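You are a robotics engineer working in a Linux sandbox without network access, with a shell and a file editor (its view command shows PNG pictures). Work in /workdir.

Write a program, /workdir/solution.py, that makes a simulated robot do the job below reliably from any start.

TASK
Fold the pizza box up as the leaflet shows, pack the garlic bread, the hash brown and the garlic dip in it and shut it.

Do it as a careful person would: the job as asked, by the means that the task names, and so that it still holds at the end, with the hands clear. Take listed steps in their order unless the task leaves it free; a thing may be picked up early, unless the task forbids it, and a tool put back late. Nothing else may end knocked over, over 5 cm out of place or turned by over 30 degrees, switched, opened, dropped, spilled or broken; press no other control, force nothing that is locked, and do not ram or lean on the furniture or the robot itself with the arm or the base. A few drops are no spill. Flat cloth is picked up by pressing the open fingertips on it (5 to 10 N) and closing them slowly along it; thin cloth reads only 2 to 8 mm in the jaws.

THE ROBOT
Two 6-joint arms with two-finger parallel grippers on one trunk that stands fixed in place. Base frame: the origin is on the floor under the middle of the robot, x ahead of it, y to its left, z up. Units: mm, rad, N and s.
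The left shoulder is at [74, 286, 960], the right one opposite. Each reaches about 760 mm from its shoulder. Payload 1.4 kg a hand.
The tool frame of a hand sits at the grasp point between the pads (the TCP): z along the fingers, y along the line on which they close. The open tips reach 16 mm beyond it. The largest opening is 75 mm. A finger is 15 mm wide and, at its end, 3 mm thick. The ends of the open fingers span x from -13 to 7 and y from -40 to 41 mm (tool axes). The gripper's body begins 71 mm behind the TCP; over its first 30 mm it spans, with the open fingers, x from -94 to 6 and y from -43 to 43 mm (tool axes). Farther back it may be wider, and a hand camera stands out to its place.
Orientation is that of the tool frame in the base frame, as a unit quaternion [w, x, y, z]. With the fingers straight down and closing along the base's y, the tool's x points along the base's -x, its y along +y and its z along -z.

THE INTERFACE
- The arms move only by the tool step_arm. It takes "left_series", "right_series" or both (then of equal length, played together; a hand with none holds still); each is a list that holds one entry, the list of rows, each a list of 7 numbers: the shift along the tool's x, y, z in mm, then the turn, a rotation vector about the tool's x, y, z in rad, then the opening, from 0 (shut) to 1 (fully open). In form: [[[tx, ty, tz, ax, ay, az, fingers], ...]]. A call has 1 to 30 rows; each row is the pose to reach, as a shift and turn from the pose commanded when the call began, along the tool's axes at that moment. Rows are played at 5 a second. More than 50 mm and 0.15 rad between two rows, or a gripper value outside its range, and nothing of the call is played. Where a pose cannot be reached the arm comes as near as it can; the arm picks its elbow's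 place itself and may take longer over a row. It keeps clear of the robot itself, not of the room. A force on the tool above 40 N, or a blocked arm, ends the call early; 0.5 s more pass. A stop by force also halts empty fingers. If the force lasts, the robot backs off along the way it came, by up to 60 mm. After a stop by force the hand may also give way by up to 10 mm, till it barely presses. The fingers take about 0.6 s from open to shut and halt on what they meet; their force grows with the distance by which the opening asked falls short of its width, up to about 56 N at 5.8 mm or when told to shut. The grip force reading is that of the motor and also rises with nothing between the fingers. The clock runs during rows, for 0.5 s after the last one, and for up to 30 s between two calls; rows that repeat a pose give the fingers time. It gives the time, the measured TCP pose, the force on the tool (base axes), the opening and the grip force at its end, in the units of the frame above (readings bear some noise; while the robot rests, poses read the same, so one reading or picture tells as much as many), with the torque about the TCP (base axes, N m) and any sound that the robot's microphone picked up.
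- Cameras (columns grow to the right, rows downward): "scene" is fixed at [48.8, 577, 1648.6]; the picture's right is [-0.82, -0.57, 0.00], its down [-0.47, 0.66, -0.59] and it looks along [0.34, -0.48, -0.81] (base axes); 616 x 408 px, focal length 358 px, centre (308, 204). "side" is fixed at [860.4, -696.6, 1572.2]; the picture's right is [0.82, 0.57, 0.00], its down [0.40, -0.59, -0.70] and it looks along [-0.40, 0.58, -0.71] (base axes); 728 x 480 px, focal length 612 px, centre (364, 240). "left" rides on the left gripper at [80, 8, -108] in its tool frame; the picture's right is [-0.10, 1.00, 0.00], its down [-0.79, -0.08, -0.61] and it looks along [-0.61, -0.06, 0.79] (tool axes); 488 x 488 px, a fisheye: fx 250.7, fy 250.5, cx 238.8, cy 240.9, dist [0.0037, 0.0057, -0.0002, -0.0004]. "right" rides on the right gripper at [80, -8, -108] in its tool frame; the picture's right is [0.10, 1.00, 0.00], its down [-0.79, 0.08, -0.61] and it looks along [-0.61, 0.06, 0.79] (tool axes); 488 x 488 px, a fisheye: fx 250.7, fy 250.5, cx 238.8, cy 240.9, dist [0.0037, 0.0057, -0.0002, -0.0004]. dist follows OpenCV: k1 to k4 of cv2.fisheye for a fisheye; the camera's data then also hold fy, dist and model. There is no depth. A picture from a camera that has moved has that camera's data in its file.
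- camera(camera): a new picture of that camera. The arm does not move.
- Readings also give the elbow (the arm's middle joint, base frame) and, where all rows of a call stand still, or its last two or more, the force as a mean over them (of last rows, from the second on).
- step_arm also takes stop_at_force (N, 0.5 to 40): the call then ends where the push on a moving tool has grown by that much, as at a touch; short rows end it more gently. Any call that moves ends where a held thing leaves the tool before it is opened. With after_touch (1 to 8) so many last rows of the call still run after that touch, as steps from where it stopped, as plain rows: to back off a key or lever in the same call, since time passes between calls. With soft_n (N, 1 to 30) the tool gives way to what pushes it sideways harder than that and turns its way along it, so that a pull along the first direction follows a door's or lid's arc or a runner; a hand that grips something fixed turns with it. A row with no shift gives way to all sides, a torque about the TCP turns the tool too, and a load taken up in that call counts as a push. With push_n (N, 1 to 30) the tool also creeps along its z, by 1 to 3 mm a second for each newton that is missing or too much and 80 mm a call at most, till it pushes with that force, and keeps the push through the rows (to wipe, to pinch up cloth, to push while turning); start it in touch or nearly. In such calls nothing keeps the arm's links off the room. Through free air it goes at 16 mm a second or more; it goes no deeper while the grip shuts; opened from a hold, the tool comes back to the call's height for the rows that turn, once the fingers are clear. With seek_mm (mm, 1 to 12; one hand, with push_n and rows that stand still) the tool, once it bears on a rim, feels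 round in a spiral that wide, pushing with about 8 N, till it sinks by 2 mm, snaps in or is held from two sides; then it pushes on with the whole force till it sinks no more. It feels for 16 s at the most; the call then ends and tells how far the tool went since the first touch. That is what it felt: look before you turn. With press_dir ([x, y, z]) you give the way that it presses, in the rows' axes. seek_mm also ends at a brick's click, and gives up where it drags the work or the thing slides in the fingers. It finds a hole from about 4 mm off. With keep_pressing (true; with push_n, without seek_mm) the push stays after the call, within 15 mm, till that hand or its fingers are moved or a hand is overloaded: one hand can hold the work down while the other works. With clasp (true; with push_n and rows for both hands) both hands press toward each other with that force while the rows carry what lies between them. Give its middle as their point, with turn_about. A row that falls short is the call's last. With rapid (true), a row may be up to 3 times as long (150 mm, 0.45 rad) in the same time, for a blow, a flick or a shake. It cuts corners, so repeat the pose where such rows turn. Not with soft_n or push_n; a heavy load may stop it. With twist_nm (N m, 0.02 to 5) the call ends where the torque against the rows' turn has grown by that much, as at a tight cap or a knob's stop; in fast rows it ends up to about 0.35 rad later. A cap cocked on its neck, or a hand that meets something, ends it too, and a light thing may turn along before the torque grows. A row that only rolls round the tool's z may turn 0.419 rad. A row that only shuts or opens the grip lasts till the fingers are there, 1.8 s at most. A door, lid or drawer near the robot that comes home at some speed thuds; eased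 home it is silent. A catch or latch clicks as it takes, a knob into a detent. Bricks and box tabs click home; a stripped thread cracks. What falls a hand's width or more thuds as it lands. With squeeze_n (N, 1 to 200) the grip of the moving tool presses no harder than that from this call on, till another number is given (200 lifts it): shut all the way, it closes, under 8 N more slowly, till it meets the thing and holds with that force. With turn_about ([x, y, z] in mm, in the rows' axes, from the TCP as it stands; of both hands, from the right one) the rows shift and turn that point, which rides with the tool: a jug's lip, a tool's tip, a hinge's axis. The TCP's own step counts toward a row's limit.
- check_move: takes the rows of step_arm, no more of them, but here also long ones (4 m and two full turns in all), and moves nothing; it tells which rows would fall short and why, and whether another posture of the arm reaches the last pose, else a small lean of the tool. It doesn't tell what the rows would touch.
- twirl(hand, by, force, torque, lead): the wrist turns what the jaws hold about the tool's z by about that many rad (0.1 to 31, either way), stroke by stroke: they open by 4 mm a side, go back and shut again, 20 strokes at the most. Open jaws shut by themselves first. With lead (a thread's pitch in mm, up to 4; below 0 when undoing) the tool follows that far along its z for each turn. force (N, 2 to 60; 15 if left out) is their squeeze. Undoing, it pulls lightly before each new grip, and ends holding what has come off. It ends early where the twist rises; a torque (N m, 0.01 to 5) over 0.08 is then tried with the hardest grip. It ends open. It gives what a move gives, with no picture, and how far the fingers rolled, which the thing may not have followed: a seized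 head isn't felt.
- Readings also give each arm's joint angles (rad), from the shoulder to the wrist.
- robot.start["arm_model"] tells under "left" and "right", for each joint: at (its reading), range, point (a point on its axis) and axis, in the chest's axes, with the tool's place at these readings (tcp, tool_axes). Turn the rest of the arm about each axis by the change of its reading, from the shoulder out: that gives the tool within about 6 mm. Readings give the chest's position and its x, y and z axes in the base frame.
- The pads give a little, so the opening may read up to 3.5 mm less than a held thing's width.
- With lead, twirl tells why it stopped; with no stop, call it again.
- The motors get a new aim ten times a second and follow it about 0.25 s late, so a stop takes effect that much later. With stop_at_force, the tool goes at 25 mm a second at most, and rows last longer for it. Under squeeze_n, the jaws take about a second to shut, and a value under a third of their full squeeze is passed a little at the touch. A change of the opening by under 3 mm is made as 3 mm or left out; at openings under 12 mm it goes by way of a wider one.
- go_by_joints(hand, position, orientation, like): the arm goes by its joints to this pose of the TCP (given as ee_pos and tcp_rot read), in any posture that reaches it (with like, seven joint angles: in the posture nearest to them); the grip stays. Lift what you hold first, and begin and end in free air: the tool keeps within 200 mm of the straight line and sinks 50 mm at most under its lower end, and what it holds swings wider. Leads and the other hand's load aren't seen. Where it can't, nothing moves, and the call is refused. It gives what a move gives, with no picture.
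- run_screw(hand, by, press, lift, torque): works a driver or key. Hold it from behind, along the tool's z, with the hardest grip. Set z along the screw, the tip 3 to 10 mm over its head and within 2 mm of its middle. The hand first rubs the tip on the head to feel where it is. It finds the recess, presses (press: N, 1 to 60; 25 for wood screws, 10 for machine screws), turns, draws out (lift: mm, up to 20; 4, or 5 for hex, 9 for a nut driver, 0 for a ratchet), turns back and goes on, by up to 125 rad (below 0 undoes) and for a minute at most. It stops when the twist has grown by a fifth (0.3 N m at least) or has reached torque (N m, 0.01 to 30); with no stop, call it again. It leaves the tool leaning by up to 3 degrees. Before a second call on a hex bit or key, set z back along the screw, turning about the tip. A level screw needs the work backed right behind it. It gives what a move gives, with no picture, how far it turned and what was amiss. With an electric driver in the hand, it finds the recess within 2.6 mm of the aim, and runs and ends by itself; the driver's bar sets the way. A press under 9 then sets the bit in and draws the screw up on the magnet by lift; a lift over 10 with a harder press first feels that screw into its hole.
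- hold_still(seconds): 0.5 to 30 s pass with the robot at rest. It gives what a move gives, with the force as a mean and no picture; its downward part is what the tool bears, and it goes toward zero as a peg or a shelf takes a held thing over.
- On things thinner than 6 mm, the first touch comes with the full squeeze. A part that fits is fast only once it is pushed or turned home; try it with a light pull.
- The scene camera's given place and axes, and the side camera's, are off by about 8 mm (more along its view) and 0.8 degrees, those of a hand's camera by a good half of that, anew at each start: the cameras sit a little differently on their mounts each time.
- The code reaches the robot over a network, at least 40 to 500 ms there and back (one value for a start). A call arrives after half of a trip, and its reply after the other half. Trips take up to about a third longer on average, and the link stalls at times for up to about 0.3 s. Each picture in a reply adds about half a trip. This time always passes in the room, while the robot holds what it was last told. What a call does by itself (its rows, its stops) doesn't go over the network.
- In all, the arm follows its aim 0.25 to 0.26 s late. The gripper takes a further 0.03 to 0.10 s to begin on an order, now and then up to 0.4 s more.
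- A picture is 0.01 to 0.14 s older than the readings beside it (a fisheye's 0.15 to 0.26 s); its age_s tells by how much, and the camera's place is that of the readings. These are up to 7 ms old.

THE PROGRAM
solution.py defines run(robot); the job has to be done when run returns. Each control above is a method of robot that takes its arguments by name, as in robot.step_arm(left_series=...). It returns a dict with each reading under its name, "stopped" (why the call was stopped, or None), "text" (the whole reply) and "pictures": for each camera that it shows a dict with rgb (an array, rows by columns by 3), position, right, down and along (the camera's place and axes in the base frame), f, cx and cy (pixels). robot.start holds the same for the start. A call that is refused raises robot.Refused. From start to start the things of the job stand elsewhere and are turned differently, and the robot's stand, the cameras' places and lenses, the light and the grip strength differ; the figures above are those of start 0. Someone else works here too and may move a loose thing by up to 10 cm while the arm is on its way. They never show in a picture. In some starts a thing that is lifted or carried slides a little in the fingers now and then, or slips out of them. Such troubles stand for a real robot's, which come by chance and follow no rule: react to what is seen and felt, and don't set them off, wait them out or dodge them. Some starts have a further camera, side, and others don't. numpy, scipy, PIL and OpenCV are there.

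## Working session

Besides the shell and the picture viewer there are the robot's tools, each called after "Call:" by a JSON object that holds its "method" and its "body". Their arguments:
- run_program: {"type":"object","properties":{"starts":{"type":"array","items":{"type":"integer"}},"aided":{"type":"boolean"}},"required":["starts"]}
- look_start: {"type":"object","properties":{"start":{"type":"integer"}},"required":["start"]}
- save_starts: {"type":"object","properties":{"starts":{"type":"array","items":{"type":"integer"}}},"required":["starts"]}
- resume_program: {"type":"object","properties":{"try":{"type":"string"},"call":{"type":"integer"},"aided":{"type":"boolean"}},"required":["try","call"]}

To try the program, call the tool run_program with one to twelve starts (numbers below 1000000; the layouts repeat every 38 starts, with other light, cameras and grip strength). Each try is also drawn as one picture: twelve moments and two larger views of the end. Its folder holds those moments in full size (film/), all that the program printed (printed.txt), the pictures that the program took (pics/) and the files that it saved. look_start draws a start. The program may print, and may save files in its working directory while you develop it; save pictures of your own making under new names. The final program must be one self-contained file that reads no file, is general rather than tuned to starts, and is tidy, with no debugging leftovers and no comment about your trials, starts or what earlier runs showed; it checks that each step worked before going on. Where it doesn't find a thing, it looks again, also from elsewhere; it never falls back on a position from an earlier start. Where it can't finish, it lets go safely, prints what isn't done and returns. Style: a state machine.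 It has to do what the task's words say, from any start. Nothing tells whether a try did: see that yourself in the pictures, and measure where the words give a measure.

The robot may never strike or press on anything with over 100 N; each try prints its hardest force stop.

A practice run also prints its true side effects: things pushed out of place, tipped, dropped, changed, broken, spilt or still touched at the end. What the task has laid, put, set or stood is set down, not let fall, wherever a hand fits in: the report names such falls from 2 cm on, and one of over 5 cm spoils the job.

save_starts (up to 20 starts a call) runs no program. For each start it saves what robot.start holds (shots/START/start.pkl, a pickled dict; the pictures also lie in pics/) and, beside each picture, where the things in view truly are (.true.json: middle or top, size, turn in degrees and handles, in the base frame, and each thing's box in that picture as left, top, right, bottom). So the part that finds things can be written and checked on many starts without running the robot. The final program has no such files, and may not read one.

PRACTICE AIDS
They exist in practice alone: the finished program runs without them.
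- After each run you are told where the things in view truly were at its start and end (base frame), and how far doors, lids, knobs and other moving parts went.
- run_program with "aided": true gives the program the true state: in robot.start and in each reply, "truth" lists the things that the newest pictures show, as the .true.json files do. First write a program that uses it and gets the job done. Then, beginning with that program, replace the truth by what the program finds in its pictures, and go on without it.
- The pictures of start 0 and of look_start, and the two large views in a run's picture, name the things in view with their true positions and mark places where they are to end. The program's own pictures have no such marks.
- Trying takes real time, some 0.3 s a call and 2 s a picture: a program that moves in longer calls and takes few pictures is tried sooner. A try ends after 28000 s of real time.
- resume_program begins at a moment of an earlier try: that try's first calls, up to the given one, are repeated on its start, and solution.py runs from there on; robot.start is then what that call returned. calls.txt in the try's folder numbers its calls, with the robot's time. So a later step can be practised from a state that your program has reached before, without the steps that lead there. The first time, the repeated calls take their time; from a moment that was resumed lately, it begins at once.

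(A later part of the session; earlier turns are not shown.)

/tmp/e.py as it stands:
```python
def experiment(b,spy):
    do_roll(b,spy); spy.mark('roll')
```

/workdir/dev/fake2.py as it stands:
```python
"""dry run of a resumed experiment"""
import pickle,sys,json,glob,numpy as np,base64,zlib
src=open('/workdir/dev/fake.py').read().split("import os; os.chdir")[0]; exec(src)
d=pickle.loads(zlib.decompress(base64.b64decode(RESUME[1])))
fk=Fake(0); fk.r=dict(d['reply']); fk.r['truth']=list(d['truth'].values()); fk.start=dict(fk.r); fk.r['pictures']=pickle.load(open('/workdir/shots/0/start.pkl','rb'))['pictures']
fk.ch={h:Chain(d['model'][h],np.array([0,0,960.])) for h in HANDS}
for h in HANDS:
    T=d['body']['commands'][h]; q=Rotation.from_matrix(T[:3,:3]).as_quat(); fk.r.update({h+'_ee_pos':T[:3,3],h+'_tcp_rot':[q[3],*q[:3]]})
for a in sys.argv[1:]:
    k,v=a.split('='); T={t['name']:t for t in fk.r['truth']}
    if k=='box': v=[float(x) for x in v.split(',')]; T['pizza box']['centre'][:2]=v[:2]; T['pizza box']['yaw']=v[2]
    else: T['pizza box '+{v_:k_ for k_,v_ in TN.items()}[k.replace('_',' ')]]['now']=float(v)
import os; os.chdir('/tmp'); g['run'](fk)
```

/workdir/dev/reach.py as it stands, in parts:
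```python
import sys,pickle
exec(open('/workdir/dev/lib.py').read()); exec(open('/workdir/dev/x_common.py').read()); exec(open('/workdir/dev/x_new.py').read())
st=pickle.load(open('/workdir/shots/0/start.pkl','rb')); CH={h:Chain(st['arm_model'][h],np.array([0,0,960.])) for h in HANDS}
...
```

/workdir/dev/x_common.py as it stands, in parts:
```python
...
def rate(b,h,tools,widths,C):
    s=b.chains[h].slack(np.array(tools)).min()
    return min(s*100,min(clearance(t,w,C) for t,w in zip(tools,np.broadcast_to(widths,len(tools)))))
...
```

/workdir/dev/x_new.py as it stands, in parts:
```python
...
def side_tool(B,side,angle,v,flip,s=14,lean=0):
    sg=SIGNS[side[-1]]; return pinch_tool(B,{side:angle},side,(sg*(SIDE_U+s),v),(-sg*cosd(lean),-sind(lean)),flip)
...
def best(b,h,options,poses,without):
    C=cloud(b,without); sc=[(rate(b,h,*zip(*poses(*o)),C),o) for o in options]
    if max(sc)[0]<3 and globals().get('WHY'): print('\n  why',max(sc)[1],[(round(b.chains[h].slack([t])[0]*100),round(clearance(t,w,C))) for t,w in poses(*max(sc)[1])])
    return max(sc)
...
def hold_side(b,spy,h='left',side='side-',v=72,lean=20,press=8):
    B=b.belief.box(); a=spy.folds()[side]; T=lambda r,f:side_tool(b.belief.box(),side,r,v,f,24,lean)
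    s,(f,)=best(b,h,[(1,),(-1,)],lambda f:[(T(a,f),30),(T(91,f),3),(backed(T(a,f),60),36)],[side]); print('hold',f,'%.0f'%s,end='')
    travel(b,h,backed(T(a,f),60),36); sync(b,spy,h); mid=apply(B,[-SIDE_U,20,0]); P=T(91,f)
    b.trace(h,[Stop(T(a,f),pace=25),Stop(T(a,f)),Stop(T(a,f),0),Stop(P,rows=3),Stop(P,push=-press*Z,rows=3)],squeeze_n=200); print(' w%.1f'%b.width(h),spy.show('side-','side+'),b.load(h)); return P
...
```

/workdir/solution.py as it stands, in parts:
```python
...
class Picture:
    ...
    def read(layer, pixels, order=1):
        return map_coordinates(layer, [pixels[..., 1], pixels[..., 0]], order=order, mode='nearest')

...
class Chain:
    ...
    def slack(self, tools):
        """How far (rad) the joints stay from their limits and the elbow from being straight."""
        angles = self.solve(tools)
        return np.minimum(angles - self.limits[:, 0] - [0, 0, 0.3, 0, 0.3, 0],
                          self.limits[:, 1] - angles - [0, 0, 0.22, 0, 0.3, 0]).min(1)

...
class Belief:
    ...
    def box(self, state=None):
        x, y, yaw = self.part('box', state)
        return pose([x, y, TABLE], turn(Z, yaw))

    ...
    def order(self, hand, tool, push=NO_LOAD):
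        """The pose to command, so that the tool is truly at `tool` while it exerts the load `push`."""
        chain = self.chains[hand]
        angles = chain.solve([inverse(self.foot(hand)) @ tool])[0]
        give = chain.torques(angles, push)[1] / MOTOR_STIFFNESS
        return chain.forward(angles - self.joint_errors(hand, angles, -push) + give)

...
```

```bash
cd /workdir; python3 - <<'E'
s=open('dev/x_common.py').read()
s=s.replace("s=b.chains[h].slack(np.array(tools)).min()","s=b.chains[h].slack(np.array([b.belief.order(h,t) for t in tools])).min()")
open('dev/x_common.py','w').write(s)
s=open('dev/x_new.py').read()
s=s.replace("T=lambda r,f:side_tool(b.belief.box(),side,r,v,f,24,lean)","T=lambda r,f:side_tool(b.belief.box(),side,r,f[1],f[0],24,f[2])")
s=s.replace("s,(f,)=best(b,h,[(1,),(-1,)],lambda f:[(T(a,f),30),(T(91,f),3)","s,(f,)=best(b,h,[((f,v,l),) for f in(1,-1) for v in(72,55) for l in(20,0)],lambda f:[(T(a,f),30),(T(91,f),3)")
open('dev/x_new.py','w').write(s)
E
dev/mk /tmp/e.py 051_start35 122; echo WHY=1 >> solution.py; python3 dev/fake2.py 2>&1 | cut -c1-140 | head -4
```

```text
hold (-1, 55, 0) 10 w0.0 side-=79 side+=89 box 361 188 -14  [-0.2  1.  -0.4  0.  -0.  -0. ]
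== held @124 t=349
roll -1 5
 up side+=89 front ear+=87 front=22 top=53 inner=1 box 361 188 -14  w53.0 [-0.2  0.  -0.9]
```

Call:
{"method": "resume_program", "body": {"try": "051_start35", "call": 122, "aided": true}}

```text
start 35: the program ran to its end; ended at 367 s after 15 calls; force stops 0; side effects: none; picture: runs/052_start35/film.png
truly, at the start (base frame, mm): pizza box middle [405.0, 235.0, 741.0], turned -11.0 degrees; garlic bread middle [444.0, -226.0, 760.0], turned -170.0 degrees; pizza box inside top [406.0, 237.0, 743.0], turned -11.0 degrees; hash brown middle [444.0, -136.0, 759.0], turned -180.0 degrees; garlic dip middle [415.0, -56.0, 764.0], turned -162.0 degrees; pizza box left front ear middle [257.0, 129.0, 741.0], turned to -0.0 degrees (shut 90.0, open 0.0); pizza box front wall middle [380.0, 107.0, 741.0], turned to -0.0 degrees (shut 90.0, open 0.0); pizza box wall top middle [375.0, 80.0, 741.0], turned to 0.0 degrees (shut 90.0, open 0.0); pizza box inner wall middle [370.0, 53.0, 741.0], turned to 0.0 degrees (shut 90.0, open 0.0); pizza box left side middle [282.0, 259.0, 741.0], turned to 0.0 degrees (shut 90.0, open 0.0); pizza box right front ear middle [503.0, 81.0, 741.0], turned to -0.0 degrees (shut 90.0, open 0.0); order board middle [435.0, -142.0, 745.0], turned -174.0 degrees; pizza box right side middle [529.0, 211.0, 741.0], turned to 0.0 degrees (shut 90.0, open 0.0); pizza box left back ear middle [307.0, 387.0, 741.0], turned to 0.0 degrees (shut 90.0, open 0.0); pizza box back wall middle [431.0, 363.0, 741.0], turned to -0.0 degrees (shut 90.0, open 0.0); pizza box right back ear middle [554.0, 339.0, 741.0], turned to 0.0 degrees (shut 90.0, open 0.0)
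truly, at the end (base frame, mm): pizza box middle [363.0, 186.0, 741.0], turned -15.0 degrees; garlic bread middle [444.0, -226.0, 760.0], turned -170.0 degrees; pizza box inside top [363.0, 187.0, 743.0], turned -15.0 degrees; hash brown middle [444.0, -136.0, 759.0], turned -180.0 degrees; garlic dip middle [415.0, -56.0, 764.0], turned -162.0 degrees; pizza box inner wall middle [334.0, 76.0, 794.0], turned to 50.6 degrees (shut 90.0, open 0.0); pizza box wall top middle [328.0, 54.0, 782.0], turned to 56.2 degrees (shut 90.0, open 0.0); pizza box front wall middle [332.0, 68.0, 760.0], turned to 50.6 degrees (shut 90.0, open 0.0); pizza box left front ear middle [262.0, 105.0, 771.0], turned to 88.7 degrees (shut 90.0, open 0.0); pizza box left back ear middle [313.0, 310.0, 770.0], turned to 80.2 degrees (shut 90.0, open 0.0); pizza box left side middle [260.0, 213.0, 765.0], turned to 78.7 degrees (shut 90.0, open 0.0); pizza box right front ear middle [406.0, 67.0, 766.0], turned to 87.7 degrees (shut 90.0, open 0.0); pizza box right side middle [461.0, 160.0, 766.0], turned to 90.0 degrees (shut 90.0, open 0.0); pizza box back wall middle [396.0, 312.0, 741.0], turned to 0.0 degrees (shut 90.0, open 0.0); pizza box right back ear middle [463.0, 271.0, 765.0], turned to 79.5 degrees (shut 90.0, open 0.0); pizza box left lid wing middle [316.0, 466.0, 742.0], turned to 0.7 degrees (shut 90.0, open 0.0)
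truly, parts that move: pizza box left front ear turns from 90 (shut) to 0 (open) degrees: -0 at the start, -0 to 90.1 on the way, 88.7 at the end; pizza box front wall turns from 90 (shut) to 0 (open) degrees: -0 at the start, -0 to 90.5 on the way, 50.6 at the end; pizza box wall top turns from 90 (shut) to 0 (open) degrees: 0 at the start, 0 to 97.3 on the way, 56.2 at the end; pizza box inner wall turns from 90 (shut) to 0 (open) degrees: 0 at the start, 0 to 97.4 on the way, 50.6 at the end; pizza box left side turns from 90 (shut) to 0 (open) degrees: 0 at the start, 0 to 91.4 on the way, 78.7 at the end; pizza box right front ear turns from 90 (shut) to 0 (open) degrees: -0 at the start, -0 to 91.8 on the way, 87.7 at the end; pizza box right side turns from 90 (shut) to 0 (open) degrees: 0 at the start, 0 to 90.1 on the way, 90 at the end; pizza box left back ear turns from 90 (shut) to 0 (open) degrees: 0 at the start, 0 to 80.4 on the way, 80.2 at the end
hold (-1, 55, 0) 10 w2.2 side-=91 side+=89 box 363 188 -15  [ 0.7  0.   4.2 -0.   0.   0. ]
== held @125 t=350
roll -1 4
 up side+=90 front ear+=92 front=90 top=94 inner=7 box 363 188 -15  w54.6 [-0.4 -0.9  1.9]
 down side+=90 front ear+=90 front=89 top=97 inner=62 box 362 185 -15  w21.3 [1.9 2.4 7.1]
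 shut side+=90 front ear+=90 front=90 top=73 inner=97 box 362 185 -15  w13.7 [ 1.7 -2.  10.7]
== shut @133 t=362
 open side+=90 front ear+=90 front=88 top=78 inner=80 box 362 185 -15  w23.8 [-1.1 -2.1  1. ]
 -> side+=90 front ear+=88 front=51 top=56 inner=51 box 363 186 -15  w74.5 [-0.2 -0.6 -0.9]
== roll @137 t=367
```

```bash
cd /workdir; ls; ls dev src; wc -l src/* dev/x_*.py dev/rig.py dev/lib.py
```

```text
dev
pics
runs
shots
solution.py
src
start0
view
dev:
armdata.pkl
base.py
calls.py
camutil.py
e1.py
e10.py
e11.py
e12.py
e13.py
e14.py
e15.py
e16.py
e17.py
e18.py
e19.py
e2.py
e20.py
e21.py
e22.py
e23.py
e24.py
e25.py
e26.py
e27.py
e28.py
e29.py
e3.py
e4.py
e5.py
e6.py
e7.py
e8.py
e9.py
fake.py
fake2.py
fing.py
fitarm.py
fitarm2.py
fitarm3.py
fitarm4.py
fric.py
last
layouts.pkl
lib.py
meet.py
mk
mont.py
reach.py
rig.py
stiff.py
survey.py
survey2.py
survey3.py
t1.py
t2.py
t3.py
t4.py
t5.py
t6.py
up.py
x_common.py
x_new.py

src:
a_geometry.py
b_box.py
c_vision.py
d_arm.py
e_belief.py
f_robot.py
g_space.py
h_moves.py
   87 src/a_geometry.py
  130 src/b_box.py
  234 src/c_vision.py
  158 src/d_arm.py
  108 src/e_belief.py
  115 src/f_robot.py
   54 src/g_space.py
  128 src/h_moves.py
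   23 dev/x_common.py
  220 dev/x_new.py
   62 dev/rig.py
   24 dev/lib.py
 1343 total
```

```bash
cd /workdir; cat dev/x_new.py
```

```text
def ear_lift(B,name,flip,top=42):
    """stops of the stroke that lifts a flat ear"""
    J=Jaws(B,name,0,flip); J.corner=J.corner-4*SIGNS[name[-1]]*B[:3,0]
    L=(162.7 if 'front' in name else 158.3)-EAR_V
    return J,L
def do_ear_lift(b,spy,h,name,flip,top=42,squeeze=8,press=15):
    J,L=ear_lift(b.belief.box(),name,flip); travel(b,h,J.stop(0,10,75,60).tool); sync(b,spy,h); J,L=ear_lift(b.belief.box(),name,flip)
    inset=WIDEST-6-L; w=inset+L-1; st=J.stop
    b.trace(h,[st(-3.5,inset,w+7,9,opening=OPEN),st(-3.5,inset,w+7,5),st(-3.5,inset,w+7,0,2,rows=2),st(-3.5,inset,w,0,2,opening=w*JAW,rows=2),st(-3.5,inset,w,0,press,rows=2),st(-3.5,inset,w,0,press,opening=0,rows=3)],squeeze_n=squeeze)
    pass
    def between(r):
        a=math.asin(min(1,(inset*sind(r)+2)/L)); return inset*cosd(r)+L*math.cos(a)
    b.trace(h,[st(r,inset,between(r),0,press) for r in [0,4,8,*np.linspace(14,top,5)]]+[st(top,inset,between(top),0,press)],squeeze_n=squeeze)
    print(' bent %.0f'%spy.folds()[name],end='')
    b.trace(h,[st(top,inset,WIDEST,3,0,opening=OPEN,rows=2),st(top*.7,inset+5,WIDEST,12),st(0,inset+10,WIDEST,50)])
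    sync(b,spy,h); print(' ->',spy.show(name))
def edge_tool(B,name,ear,side,flip):
    sg=SIGNS[name[-1]]; way=-1 if 'front' in name else 1
    flat=at_tip([sg*126.5,way*(EAR_V+33*cosd(ear)),5.5],tool_axes(-Z,flip*Y))
    return B@panel_poses({'side'+name[-1]:side})['side'+name[-1]]@flat
def edge_stops(B,name,a,s,flip,top,via,end):
    up=np.linspace(s,top,1+math.ceil((top-s)/6))[1:]; st=[Stop(edge_tool(blend(B,via,(k+1)/len(up)),name,a,r,flip),push=-5*Z) for k,r in enumerate(up)]
    back=[Stop(edge_tool(blend(via,end,(k+1)/6),name,a,r,flip)) for k,r in enumerate(np.linspace(top,top*.59,7)[1:])]; T=back[-1].tool
    return st,back+[Stop(T),Stop(T,66),Stop(backed(T,20)),Stop(raised(backed(T,40),30))]
def do_edge_turn(b,spy,h,name,flip,top,via,end):
    side='side'+name[-1]; a=spy.folds()[name]; s=spy.folds()[side]
    T=lambda r:edge_tool(b.belief.box(),name,a,r,flip)
    travel(b,h,backed(T(s),60),66); sync(b,spy,h)
    b.trace(h,[Stop(backed(T(s),15)),Stop(T(s),rows=2),Stop(T(s),0)],squeeze_n=45)
    print(' edge w%.1f'%b.width(h),end='')
    st,back=edge_stops(b.belief.box(),name,a,s,flip,top,via,end)
    b.trace(h,st+st[-1:]*2); wait(b,5); print(' bent',spy.show(name,side),'w%.1f'%b.width(h),end='')
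    b.trace(h,back)
    sync(b,spy,h); print(' ->',spy.show(name,side))
def side_tool(B,side,angle,v,flip,s=14,lean=0):
    sg=SIGNS[side[-1]]; return pinch_tool(B,{side:angle},side,(sg*(SIDE_U+s),v),(-sg*cosd(lean),-sind(lean)),flip)
def wait(b,s): b.reply=b.robot.hold_still(seconds=s)
class Hold:
    """a panel pinched by its faces, its crease lying at `level`"""
    def __init__(s,b,h,axis,level=TABLE+CARD/2):
        s.b,s.h=b,h; T=s.T=b.tool(h); s.axis=unit(np.cross(Z,T[:3,1])); s.axis*=np.sign(s.axis@axis)
        up=unit(np.cross(s.axis,T[:3,1])); up*=np.sign(up[2]); tip=apply(T,TIP); s.depth=(tip[2]-level)/up[2]
        s.pivot=tip-up*s.depth; s.angle=math.degrees(math.atan2(up[2],up@np.cross(Z,s.axis)))
    def slid(s,way): s.T=pose(way)@s.T; s.pivot=s.pivot+way
    def tool(s,a): return about(s.pivot,turn(s.axis,a-s.angle))@s.T
    def arc(s,a0,a1,press=0): return [Stop(s.tool(a),push=-press*Z) for a in np.linspace(a0,a1,1+math.ceil(abs(a1-a0)/7.5))[1:]]
def entry_tool(B,side,now,first,v,flip,width=56,length=WALL):
    """the open hand, leaning to `first`, round a panel that stands at `now`: the outer fingertip just over the table"""
    T=side_tool(B,side,first,v,flip,0); out=B[:3,:3]@np.cross(Z,PANELS[side].axis); n=T[:3,1]*np.sign(T[:3,1]@out)
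    far=length*sind(first-now)+CARD/2+6; s=max(10,((far+2)*cosd(first)+2)/sind(first))
    return pose(n*(far-finger_offset(width))-s*T[:3,2])@T
def level(x,y,yaw): return pose([x,y,TABLE],turn(Z,yaw))
def turn_stops(tool,B,first,top,via,end,loose):
    def moved(A,C,k): return blend(A,C,min(1,k))@inverse(B)
    up=np.linspace(first,top,1+math.ceil((top-first)/7))[1:]; st=[Stop(moved(B,via,1.25*(k+1)/len(up))@tool(a),push=-2*Z) for k,a in enumerate(up)]
    down=np.linspace(top,loose,8)[1:]; back=[Stop(moved(via,end,(k+1)/7)@tool(a)) for k,a in enumerate(down)]
    return st,back+[Stop(back[-1].tool),Stop(back[-1].tool,56),Stop(backed(back[-1].tool,65))]
def do_side_turn(b,spy,h,side,v,flip,first,top,via,end,loose):
    now=spy.folds()[side]; T=lambda:entry_tool(b.belief.box(),side,now,first,v,flip); ears=['front ear'+side[-1],'back ear'+side[-1]]
    travel(b,h,backed(T(),55),56); sync(b,spy,h); B=b.belief.box()
    b.trace(h,[Stop(backed(T(),15)),Stop(T(),rows=2),Stop(T(),30,rows=2),Stop(T(),0)],squeeze_n=14); print(' w%.0f'%b.width(h),spy.show(side),end='')
    G=side_tool(B,side,first,v,flip,35); b.trace(h,[Stop(G,rows=3),Stop(G,rows=2)],squeeze_n=25); print(' w%.0f'%b.width(h),spy.show(side),end=''); b.trace(h,[Stop(G,rows=3)],squeeze_n=200)
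    H=Hold(b,h,B[:3,:3]@PANELS[side].axis)
    print(' pinch w%.1f a%.0f s%.0f'%(b.width(h),H.angle,H.depth),end='')
    st,back=turn_stops(H.tool,B,H.angle,top,via,end,loose)
    b.trace(h,st+st[-1:]*2); wait(b,12 if side=='side+' else 6); print(' bent',spy.show(side),end='')
    b.trace(h,back); b.belief.reset('box',[*end[:2,3],heading(end)],np.diag([100,100,4.]))
    sync(b,spy,h); print(' ->',spy.show(side,*ears))
def flatten_stops(B,name,along,flip,length,angles,press,inset=None):
    J=Jaws(B,name,along,flip); inset=length+9; out=[]
    for a in angles:
        face=lambda s:np.array([s*cosd(a)+1.5*sind(a)+inset,s*sind(a)-1.5*cosd(a)-1.5])
        o=face(length-12); roll=math.degrees(math.atan2(o[1],o[0]))*np.interp(a,[75,105],[0.1,1]); n=np.array([cosd(roll),sind(roll)])
        gap=min(WIDEST,max(o@n,face(length)@n)); out.append(J.stop(roll,inset,gap,0,press,opening=gap*JAW))
    return out
def lagged(stops):
    ws=[s.opening for s in stops]; last=Stop(stops[-1].tool,ws[-1],stops[-1].push,stops[-1].tip)
    for s,w in zip(stops[1:],ws): s.opening=w
    return stops+[last]
def do_flatten(b,spy,h,name,length=WALL,top=168,alongs=(0,),without=()):
    B=b.belief.box(); A=[75,85,92,99,106,114,122,130,138,146,154,161,top]
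    s,(f,al)=best(b,h,[(f,al) for f in(1,-1) for al in alongs],lambda f,al:[(o.tool,o.opening) for o in flatten_stops(B,name,al,f,length,[75,110,135,top],0)],[name,*without]); print('flatten',name,f,al,'%.0f'%s,end='')
    T=lambda:flatten_stops(b.belief.box(),name,al,f,length,[75],0)[0].tool
    travel(b,h,raised(T(),62),OPEN); sync(b,spy,h); B=b.belief.box(); st=lagged(flatten_stops(B,name,al,f,length,A,20))
    b.trace(h,[Stop(raised(T(),8),pace=30),Stop(T(),push=-8*Z)]+st[:1]+st+st[-1:]*9,squeeze_n=200); print(' flat',spy.show(name,*without),'w%.1f g%.0f'%(b.width(h),b.reply[h+'_gripper_force']),b.load(h)[:3],end='')
    st=lagged(flatten_stops(B,name,al,f,length,A[::-2],14))
    b.trace(h,st+[Stop(raised(T(),62))]); sync(b,spy,h); print(' ->',spy.show(name,*without))
def do_drag(b,spy,h,goal,spot=(0,0)):
    G=pose([*goal[:2],TABLE],turn(Z,goal[2]))
    for k in range(3):
        B=b.belief.box(); M=G@inverse(B); way=G[:3,3]-B[:3,3]
        if np.linalg.norm(way)<12 and abs(heading(M))<4: break
        at=apply(B,[*spot,CARD]); out=unit((at+way/2-b.chains[h].points[0])*[1,1,0]); T=at_tip(at,turn(Z,-heading(M)/2)@tool_axes(-Z,-out))
        travel(b,h,raised(T,50),OPEN); F=-10*Z+3.5*unit(way)*min(1,np.linalg.norm(way)/10)
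        b.trace(h,[Stop(raised(T,8)),Stop(T,push=-10*Z,rows=2),Stop(M@T,push=F,pace=20,rows=3),Stop(M@T,push=F,rows=2),Stop(M@T,push=-8*Z),Stop(raised(M@T,80))])
        sync(b,spy,h); print(' drag',spy.show('x'))
def best(b,h,options,poses,without):
    C=cloud(b,without); sc=[(rate(b,h,*zip(*poses(*o)),C),o) for o in options]
    if max(sc)[0]<3 and globals().get('WHY'): print('\n  why',max(sc)[1],[(round(b.chains[h].slack([t])[0]*100),round(clearance(t,w,C))) for t,w in poses(*max(sc)[1])])
    return max(sc)
def lift_ear(b,spy,h,end):
    name='front ear'+end
    for k in range(3):
        B=b.belief.box()
        if spy.folds()[name]>12: return
        def p1(f): J,L=ear_lift(B,name,f); return [(J.stop(r,10,70).tool,70) for r in(0,20,44)]
        s,(f,)=best(b,h,[(1,),(-1,)],p1,[name]); print(name,f,'%.0f'%s,end=''); do_ear_lift(b,spy,h,name,f)
def start_side(b,spy,h,end):
    side='side'+end; name='front ear'+end; B=b.belief.box()
    via,goal={'+':(level(385,300,0),level(330,300,0)),'-':(level(335,330,0),level(380,310,0))}[end]
    for top in range(64,40,-3):
        s,(f,)=best(b,h,[(1,),(-1,)],lambda f:[(edge_tool(B,name,20,0,f),44)]+[(o.tool,44) for o in sum(edge_stops(B,name,20,0,f,top,via,goal),[])],[name,side,'back ear'+end,'side+','side-','front ear+','front ear-'])
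        if s>3: break
    print('edge',f,top,'%.0f'%s,end=''); do_edge_turn(b,spy,h,name,f,top,via,goal); spy.mark('edge'+end)
def fold_side(b,spy,h,end):
    side='side'+end; name='front ear'+end; B=b.belief.box(); a=spy.folds()[side]
    if a<20: raise Failed('edge')
    via,goal,loose={'+':(level(415,330,0),level(420,300,0),100),'-':(level(360,300,0),level(380,255,-4),80)}[end]
    for first,top in sorted([(a+m,t) for m in(32,36,40,44,48) for t in((153,151,148) if end=='+' else (136,132))],key=lambda o:o[0]/4-o[1]):
        s,(f,)=best(b,h,[(1,),(-1,)],lambda f:[(backed(entry_tool(B,side,a,first,-70,f),55),56),(entry_tool(B,side,a,first,-70,f),56)]+[(o.tool,3) for o in sum(turn_stops(lambda r:side_tool(B,side,r,-70,f,36),B,first,top,via,goal,loose),[])],[side,name,'back ear'+end,'side+','front ear+','back ear+','side-','front ear-','back ear-'])
        if s>2: break
    print('turn',f,'%.0f'%first,top,'%.0f'%s,end=''); do_side_turn(b,spy,h,side,-70,f,first,top,via,goal,loose); spy.mark(side)
PARK={'left':pose([250,480,960],tool_axes(-Z,-X)),'right':pose([250,-400,960],tool_axes(-Z,-X))}
def park(b,h): travel(b,h,PARK[h])
def wall_tool(B,folds,side,v,flip,s=22):
    return side_tool(B,side,np.clip(folds[side],84,90),v,flip,s)
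def grab_wall(b,spy,h,side,v,goals=()):
    B=b.belief.box(); F=spy.folds()
    s,(f,)=best(b,h,[(1,),(-1,)],lambda f:[(wall_tool(G,F,side,v,f),30) for G in (B,*goals)]+[(backed(wall_tool(G,F,side,v,f),60),36) for G in (B,*goals)],[side]); print('grab',side,f,'%.0f'%s,end='')
    travel(b,h,backed(wall_tool(B,F,side,v,f),60),36); sync(b,spy,h); T=wall_tool(b.belief.box(),F,side,v,f)
    b.trace(h,[Stop(T,pace=25),Stop(T),Stop(T,0)],squeeze_n=30); print(' w%.1f'%b.width(h),end='')
    return inverse(b.belief.box())@T
def do_carry(b,spy,h,side,v,goal):
    G=pose([*goal[:2],TABLE],turn(Z,goal[2])); K=grab_wall(b,spy,h,side,v,[G]); B=b.belief.box()
    b.trace(h,[Stop(raised(B@K,4)),Stop(raised(G@K,4),pace=25),Stop(G@K,rows=2),Stop(G@K,36),Stop(backed(G@K,60))]); sync(b,spy,h); print(' carried',spy.show(side))
def calibrate_right(b,spy):
    h='right'; B=b.belief.box(); foot=b.chains[h].points[0]; b.belief.folds.update(spy.folds())
    for k,(p,roll,tilt,lean) in enumerate((((0,-190,150),0,25,0),((-40,-170,130),60,20,15),((-40,-170,130),-60,20,-15),((-30,-120,110),0,45,0))):
        p=apply(B,p); out=unit((p-foot)*[1,1,0]); R=tool_axes(turn(np.cross(out,Z),tilt)@turn(out,lean)@-Z,turn(Z,roll)@-out)
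        if b.chains[h].slack([at_tip(p,R)])[0]<0.02: print('skip',h,k); continue
        b.trace(h,[Stop(at_tip(p,R),swing=True),Stop(at_tip(p,R))])
        if k==0: b.belief.reset(h,*fit_mount(b.picture(h),b.mounts[h]))
        dev_look(b,h,say=False)
def front_tool(B,angle,u,flip,s): return pinch_tool(B,{'front':angle},'front',(u,FRONT_V-s),(0,1),flip)
def do_front_up(b,spy,top=84):
    K=grab_wall(b,spy,'left','side-',45); B=b.belief.box(); u=-45; e=18; h='right'
    L=lambda r:about(apply(B,[WING_EDGE_U,0,0]),turn(B[:3,1],r))@B
    s,(f,)=best(b,h,[(1,),(-1,)],lambda f:[(front_tool(L(17),e,u,f,38),60),(backed(front_tool(L(17),e,u,f,38),85),60)]+[(front_tool(B,a,u,f,38),10) for a in(40,60,top)]+[(backed(front_tool(B,50,u,f,38),90),36)],['front','top','inner','front ear-']); print(' front',f,'%.0f'%s)
    T=front_tool(L(17),e,u,f,38); E=pose(L(17)[:3,2]*-12)@T
    travel(b,h,raised(backed(E,80),40),66)
    b.trace('left',[Stop(L(r)@K) for r in(3,6,9,12,15,17,17)]); b.picture(h); print(' lifted',spy.show('front','side-'))
    b.trace(h,[Stop(backed(E,80)),Stop(backed(E,6),pace=20),Stop(backed(E,6))]); b.picture(h); print(' under',spy.show('front','top','inner'),b.load(h)[:3])
    b.trace(h,[Stop(blend(E,T,.5),45),Stop(T,22),Stop(T,12),Stop(T,0)],squeeze_n=200); print(' w%.1f'%b.width(h),spy.show('front','top','inner'),b.load(h)[:3])
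    b.trace('left',[Stop(L(17)@K,36),Stop(backed(L(17)@K,60)),Stop(pose([0,80,40])@backed(L(17)@K,60))])
    st=[Stop(front_tool(L(r),a,u,f,38)) for r,a in((14,22),(10,27),(6,32),(3,37),(0,42))]+[Stop(front_tool(B,a,u,f,38),push=-3*Z) for a in np.linspace(42,top,7)[1:]]
    b.trace(h,st+st[-1:]*15); print(' bent',spy.show(),b.load(h))
    rest=KEEPS_HELD*top; G=front_tool(B,rest,u,f,38)
    b.trace(h,[Stop(front_tool(B,a,u,f,38)) for a in np.linspace(top,rest,6)[1:]]+[Stop(G,36),Stop(backed(G,90))]); sync(b,spy,h); print(' ->',spy.show())
def inner_tool(B,front,bend,flip,u=0): return pinch_tool(B,{'front':front,'top':bend},'top',(u,TOP_V-1.5),(0,1),flip)
def do_hook(b,spy,h='right',low=14,top=96,u=-45,goal=(362,185,-14)):
    B=b.belief.box(); F=spy.folds(); f0=F['front']; G=level(*goal); tool=lambda B,fr,a,f:inner_tool(B,fr,a,f,u)
    s,(f,)=best(b,h,[(1,),(-1,)],lambda f:[(backed(tool(B,f0,0,f),60),30),(tool(G,low,60,f),3),(tool(G,low,top,f),3),(backed(tool(G,26,54,f),60),30)],['front','top','inner','front ear+','front ear-']); print('hook',f,'%.0f'%s,end='')
    travel(b,h,backed(tool(B,f0,0,f),62),30); sync(b,spy,h); B=b.belief.box(); T=tool(B,f0,0,f)
    b.trace(h,[Stop(T,pace=25),Stop(T,rows=2),Stop(T,0,rows=2)],squeeze_n=25); print(' w%.1f'%b.width(h),spy.show('front','top','inner'))
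    st=[Stop(tool(blend(B,G,k),f0+(low-f0)*min(1,1.3*k),top*k,f),push=-2*Z) for k in np.linspace(0,1,14)[1:]]
    b.trace(h,st+st[-1:]*2); wait(b,5); print(' bent',spy.show('front','top','inner'),'w%.1f'%b.width(h),b.load(h))
    rest=.55*top; st=[Stop(tool(G,np.interp(a,[rest,top],[(f0+low)/2,low]),a,f)) for a in np.linspace(top,rest,7)[1:]]; T=st[-1].tool
    b.trace(h,st+[Stop(T,30),Stop(backed(T,65))]); b.belief.reset('box',goal,np.diag([100,100,4.])); sync(b,spy,h); print(' ->',spy.show('front','top','inner'))
def do_pin(b,spy,h,spot,press=22,lean=25):
    B=b.belief.box(); opts=[(tool_axes(turn(B[:3,0],-lean)@-Z,turn(Z,a)@B[:3,1]),) for a in(0,180,90,-90)]
    s,(R,)=best(b,h,opts[:2],lambda R:[(at_tip(apply(B,[*spot,CARD+3]),R),OPEN)],['back','lid']); print('pin %.0f'%s,end='')
    T=at_tip(apply(B,[*spot,CARD]),R); travel(b,h,raised(T,60),OPEN)
    b.trace(h,[Stop(raised(T,10)),Stop(T,rows=2),Stop(T,push=-press*Z,rows=3)]); print(b.load(h)[:3]); return T
def straddle(B,flip,u,lean,v,z,w,push=0,down=0,**k):
    R=tool_axes(B[:3,:3]@[0,sind(lean),-cosd(lean)],flip*B[:3,0]); tip=TIP-np.sign(R[:,1]@B[:3,1])*Y*finger_offset(w)
    return Stop(at_tip(apply(B,[u,v,z]),R,tip),w,push=push*B[:3,1]-down*Z,tip=tip,**k)
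def across_wall(B,flip,u,v,z,gap,down=0,**k):
    """vertical hand, the inner fingertip's pad at (v, z), the other pad `gap` farther out"""
    R=tool_axes(-Z,flip*B[:3,0]); tip=TIP+np.sign(R[:,1]@B[:3,1])*Y*gap/2
    return Stop(at_tip(apply(B,[u,v,z]),R,tip),gap*JAW,push=-down*Z,tip=tip,**k)
def hold_side(b,spy,h='left',side='side-',v=72,lean=20,press=8):
    B=b.belief.box(); a=spy.folds()[side]; T=lambda r,f:side_tool(b.belief.box(),side,r,f[1],f[0],24,f[2])
    s,(f,)=best(b,h,[((f,v,l),) for f in(1,-1) for v in(72,55) for l in(20,0)],lambda f:[(T(a,f),30),(T(91,f),3),(backed(T(a,f),60),36)],[side]); print('hold',f,'%.0f'%s,end='')
    travel(b,h,backed(T(a,f),60),36); sync(b,spy,h); mid=apply(B,[-SIDE_U,20,0]); P=T(91,f)
    b.trace(h,[Stop(T(a,f),pace=25),Stop(T(a,f)),Stop(T(a,f),0),Stop(P,rows=3),Stop(P,push=-press*Z,rows=3)],squeeze_n=200); print(' w%.1f'%b.width(h),spy.show('side-','side+'),b.load(h)); return P
def roller(B,flip,u,lean,front,top,inner,along,w,force,**k):
    """the upper fingertip on the outside of the inner wall, `along` mm from its crease"""
    P=B@panel_poses({'front':front,'top':top,'inner':inner})['inner']; R=tool_axes(B[:3,:3]@[0,sind(lean),-cosd(lean)],flip*B[:3,0]); tip=TIP+np.sign(R[:,1]@B[:3,1])*Y*finger_offset(w)
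    return Stop(at_tip(apply(P,[u,INNER_V-along,0]),R,tip),w,push=force*P[:3,2],tip=tip,**k)
def do_roll(b,spy,h='right',u=-15):
    P=hold_side(b,spy); spy.mark('held'); B=b.belief.box(); F=spy.folds(); f0=F['front']; t0=F['top']+F['inner']; say=lambda n:print(' '+n,spy.show('front','top','inner','side+','front ear+'),'w%.1f'%b.width(h),b.load(h)[:3])
    first=lambda f:roller(b.belief.box(),f,u,50,f0,t0,0,28,58,0).tool
    s,(f,)=best(b,h,[(1,),(-1,)],lambda f:[(backed(first(f),40),58),(first(f),58),(roller(B,f,u,0,90,90,90,33,10,0).tool,10),(raised(roller(B,f,u,0,90,90,90,33,10,0).tool,50),40)],['front','top','inner','front ear+','front ear-']); print('roll',f,'%.0f'%s)
    travel(b,h,backed(first(f),40),58); sync(b,spy,h); B=b.belief.box(); R=lambda *a,**k:roller(B,f,u,*a,**k)
    b.trace(h,[Stop(first(f),pace=25)]+[R(50-10*k,f0+(90-f0)*k,t0+(88-t0)*k**2,0,28+5*k,58-5*k,1+3*k) for k in np.linspace(0,1,9)[1:]]+[R(40,90,88,0,33,53,4)],gripping=False,squeeze_n=200); b.picture(h); say('up')
    b.trace(h,[R(l,90,90,a,33,w,p) for l,a,w,p in((34,8,48,8),(28,17,44,11),(22,27,39,11),(16,37,35,10),(10,47,30,9),(5,57,25,8),(0,65,20,7),(0,65,20,7))],gripping=False); b.picture(h); say('down')
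    T=R(0,90,90,90,33,9.4,0).tool
    b.trace(h,[Stop(T,14,push=-3*Z),Stop(T,0,push=-3*Z,rows=5)],gripping=False); b.picture(h); say('shut'); spy.mark('shut')
    b.trace(h,[Stop(T,24,rows=2)],gripping=False); say('open')
    W=pose(25*B[:3,1])@T; b.trace(h,[Stop(W,OPEN,rows=2),Stop(raised(W,55))],gripping=False); b.trace('left',[Stop(P,rows=2),Stop(P,36),Stop(backed(P,70))]); sync(b,spy,h); say('->')
def ear(b,spy,name,peak=150,h='left',press=8):
    sg=SIGNS[name[-1]]; way=-1 if 'front' in name else 1; side='side'+name[-1]; now=spy.folds()[name]; s0=spy.folds()[side]
    s0=np.clip(s0,84,92)
    def tool(a,f,B,s=88): return pinch_tool(B,{side:s,name:a},name,(sg*128,way*(EAR_V+45)),(-sg,0),f)
    true=now; now=max(now,8)
    def entry(f,B): return at_tip(apply(tool(true,f,B,spy.folds()[side]),TIP),tool(now,f,B,s0)[:3,:3])
    C=cloud(b,[name,side]); B=b.belief.box()
    def score(c): return rate(b,h,[backed(entry(c[0],B),60),entry(c[0],B)]+[tool(a,c[0],B) for a in np.linspace(now,c[1],6)],[40,40]+[5]*6,C)
    for top in (peak,peak-6,peak-12,132,120,100):
        c=max([(f,top) for f in(1,-1)],key=score)
        if score(c)>3: break
    print(name,c,'%.0f'%score(c),end=''); f=c[0]
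    travel(b,h,backed(entry(f,B),60),40); sync(b,spy); B=b.belief.box(); mid=apply(B,[sg*SIDE_U,-way*10,0])
    def pressed(a,**k): T=tool(a,f,B); return Stop(T,push=-press*Z,tip=apply(inverse(T),mid),**k)
    b.trace(h,[Stop(entry(f,B),pace=25),Stop(entry(f,B)),Stop(tool(now,f,B,s0),rows=2),Stop(tool(now,f,B,s0),0),pressed(now,rows=2)],squeeze_n=200); pass
    st=[pressed(a) for a in np.linspace(now,top,1+math.ceil((top-now)/7.8))[1:]]
    b.trace(h,st+st[-1:]); wait(b,8 if 'front' in name else 4); print(' bent %.0f'%spy.folds()[name],end='')
    rest=KEEPS_HELD*top
    b.trace(h,[pressed(a) for a in np.linspace(top,rest,1+math.ceil((top-rest)/7.8))[1:]]+[Stop(tool(rest,f,B,s0)),Stop(tool(rest,f,B,s0),35),Stop(backed(tool(rest,f,B,s0),60))])
    sync(b,spy); print(' ->',spy.show(name,side))
```

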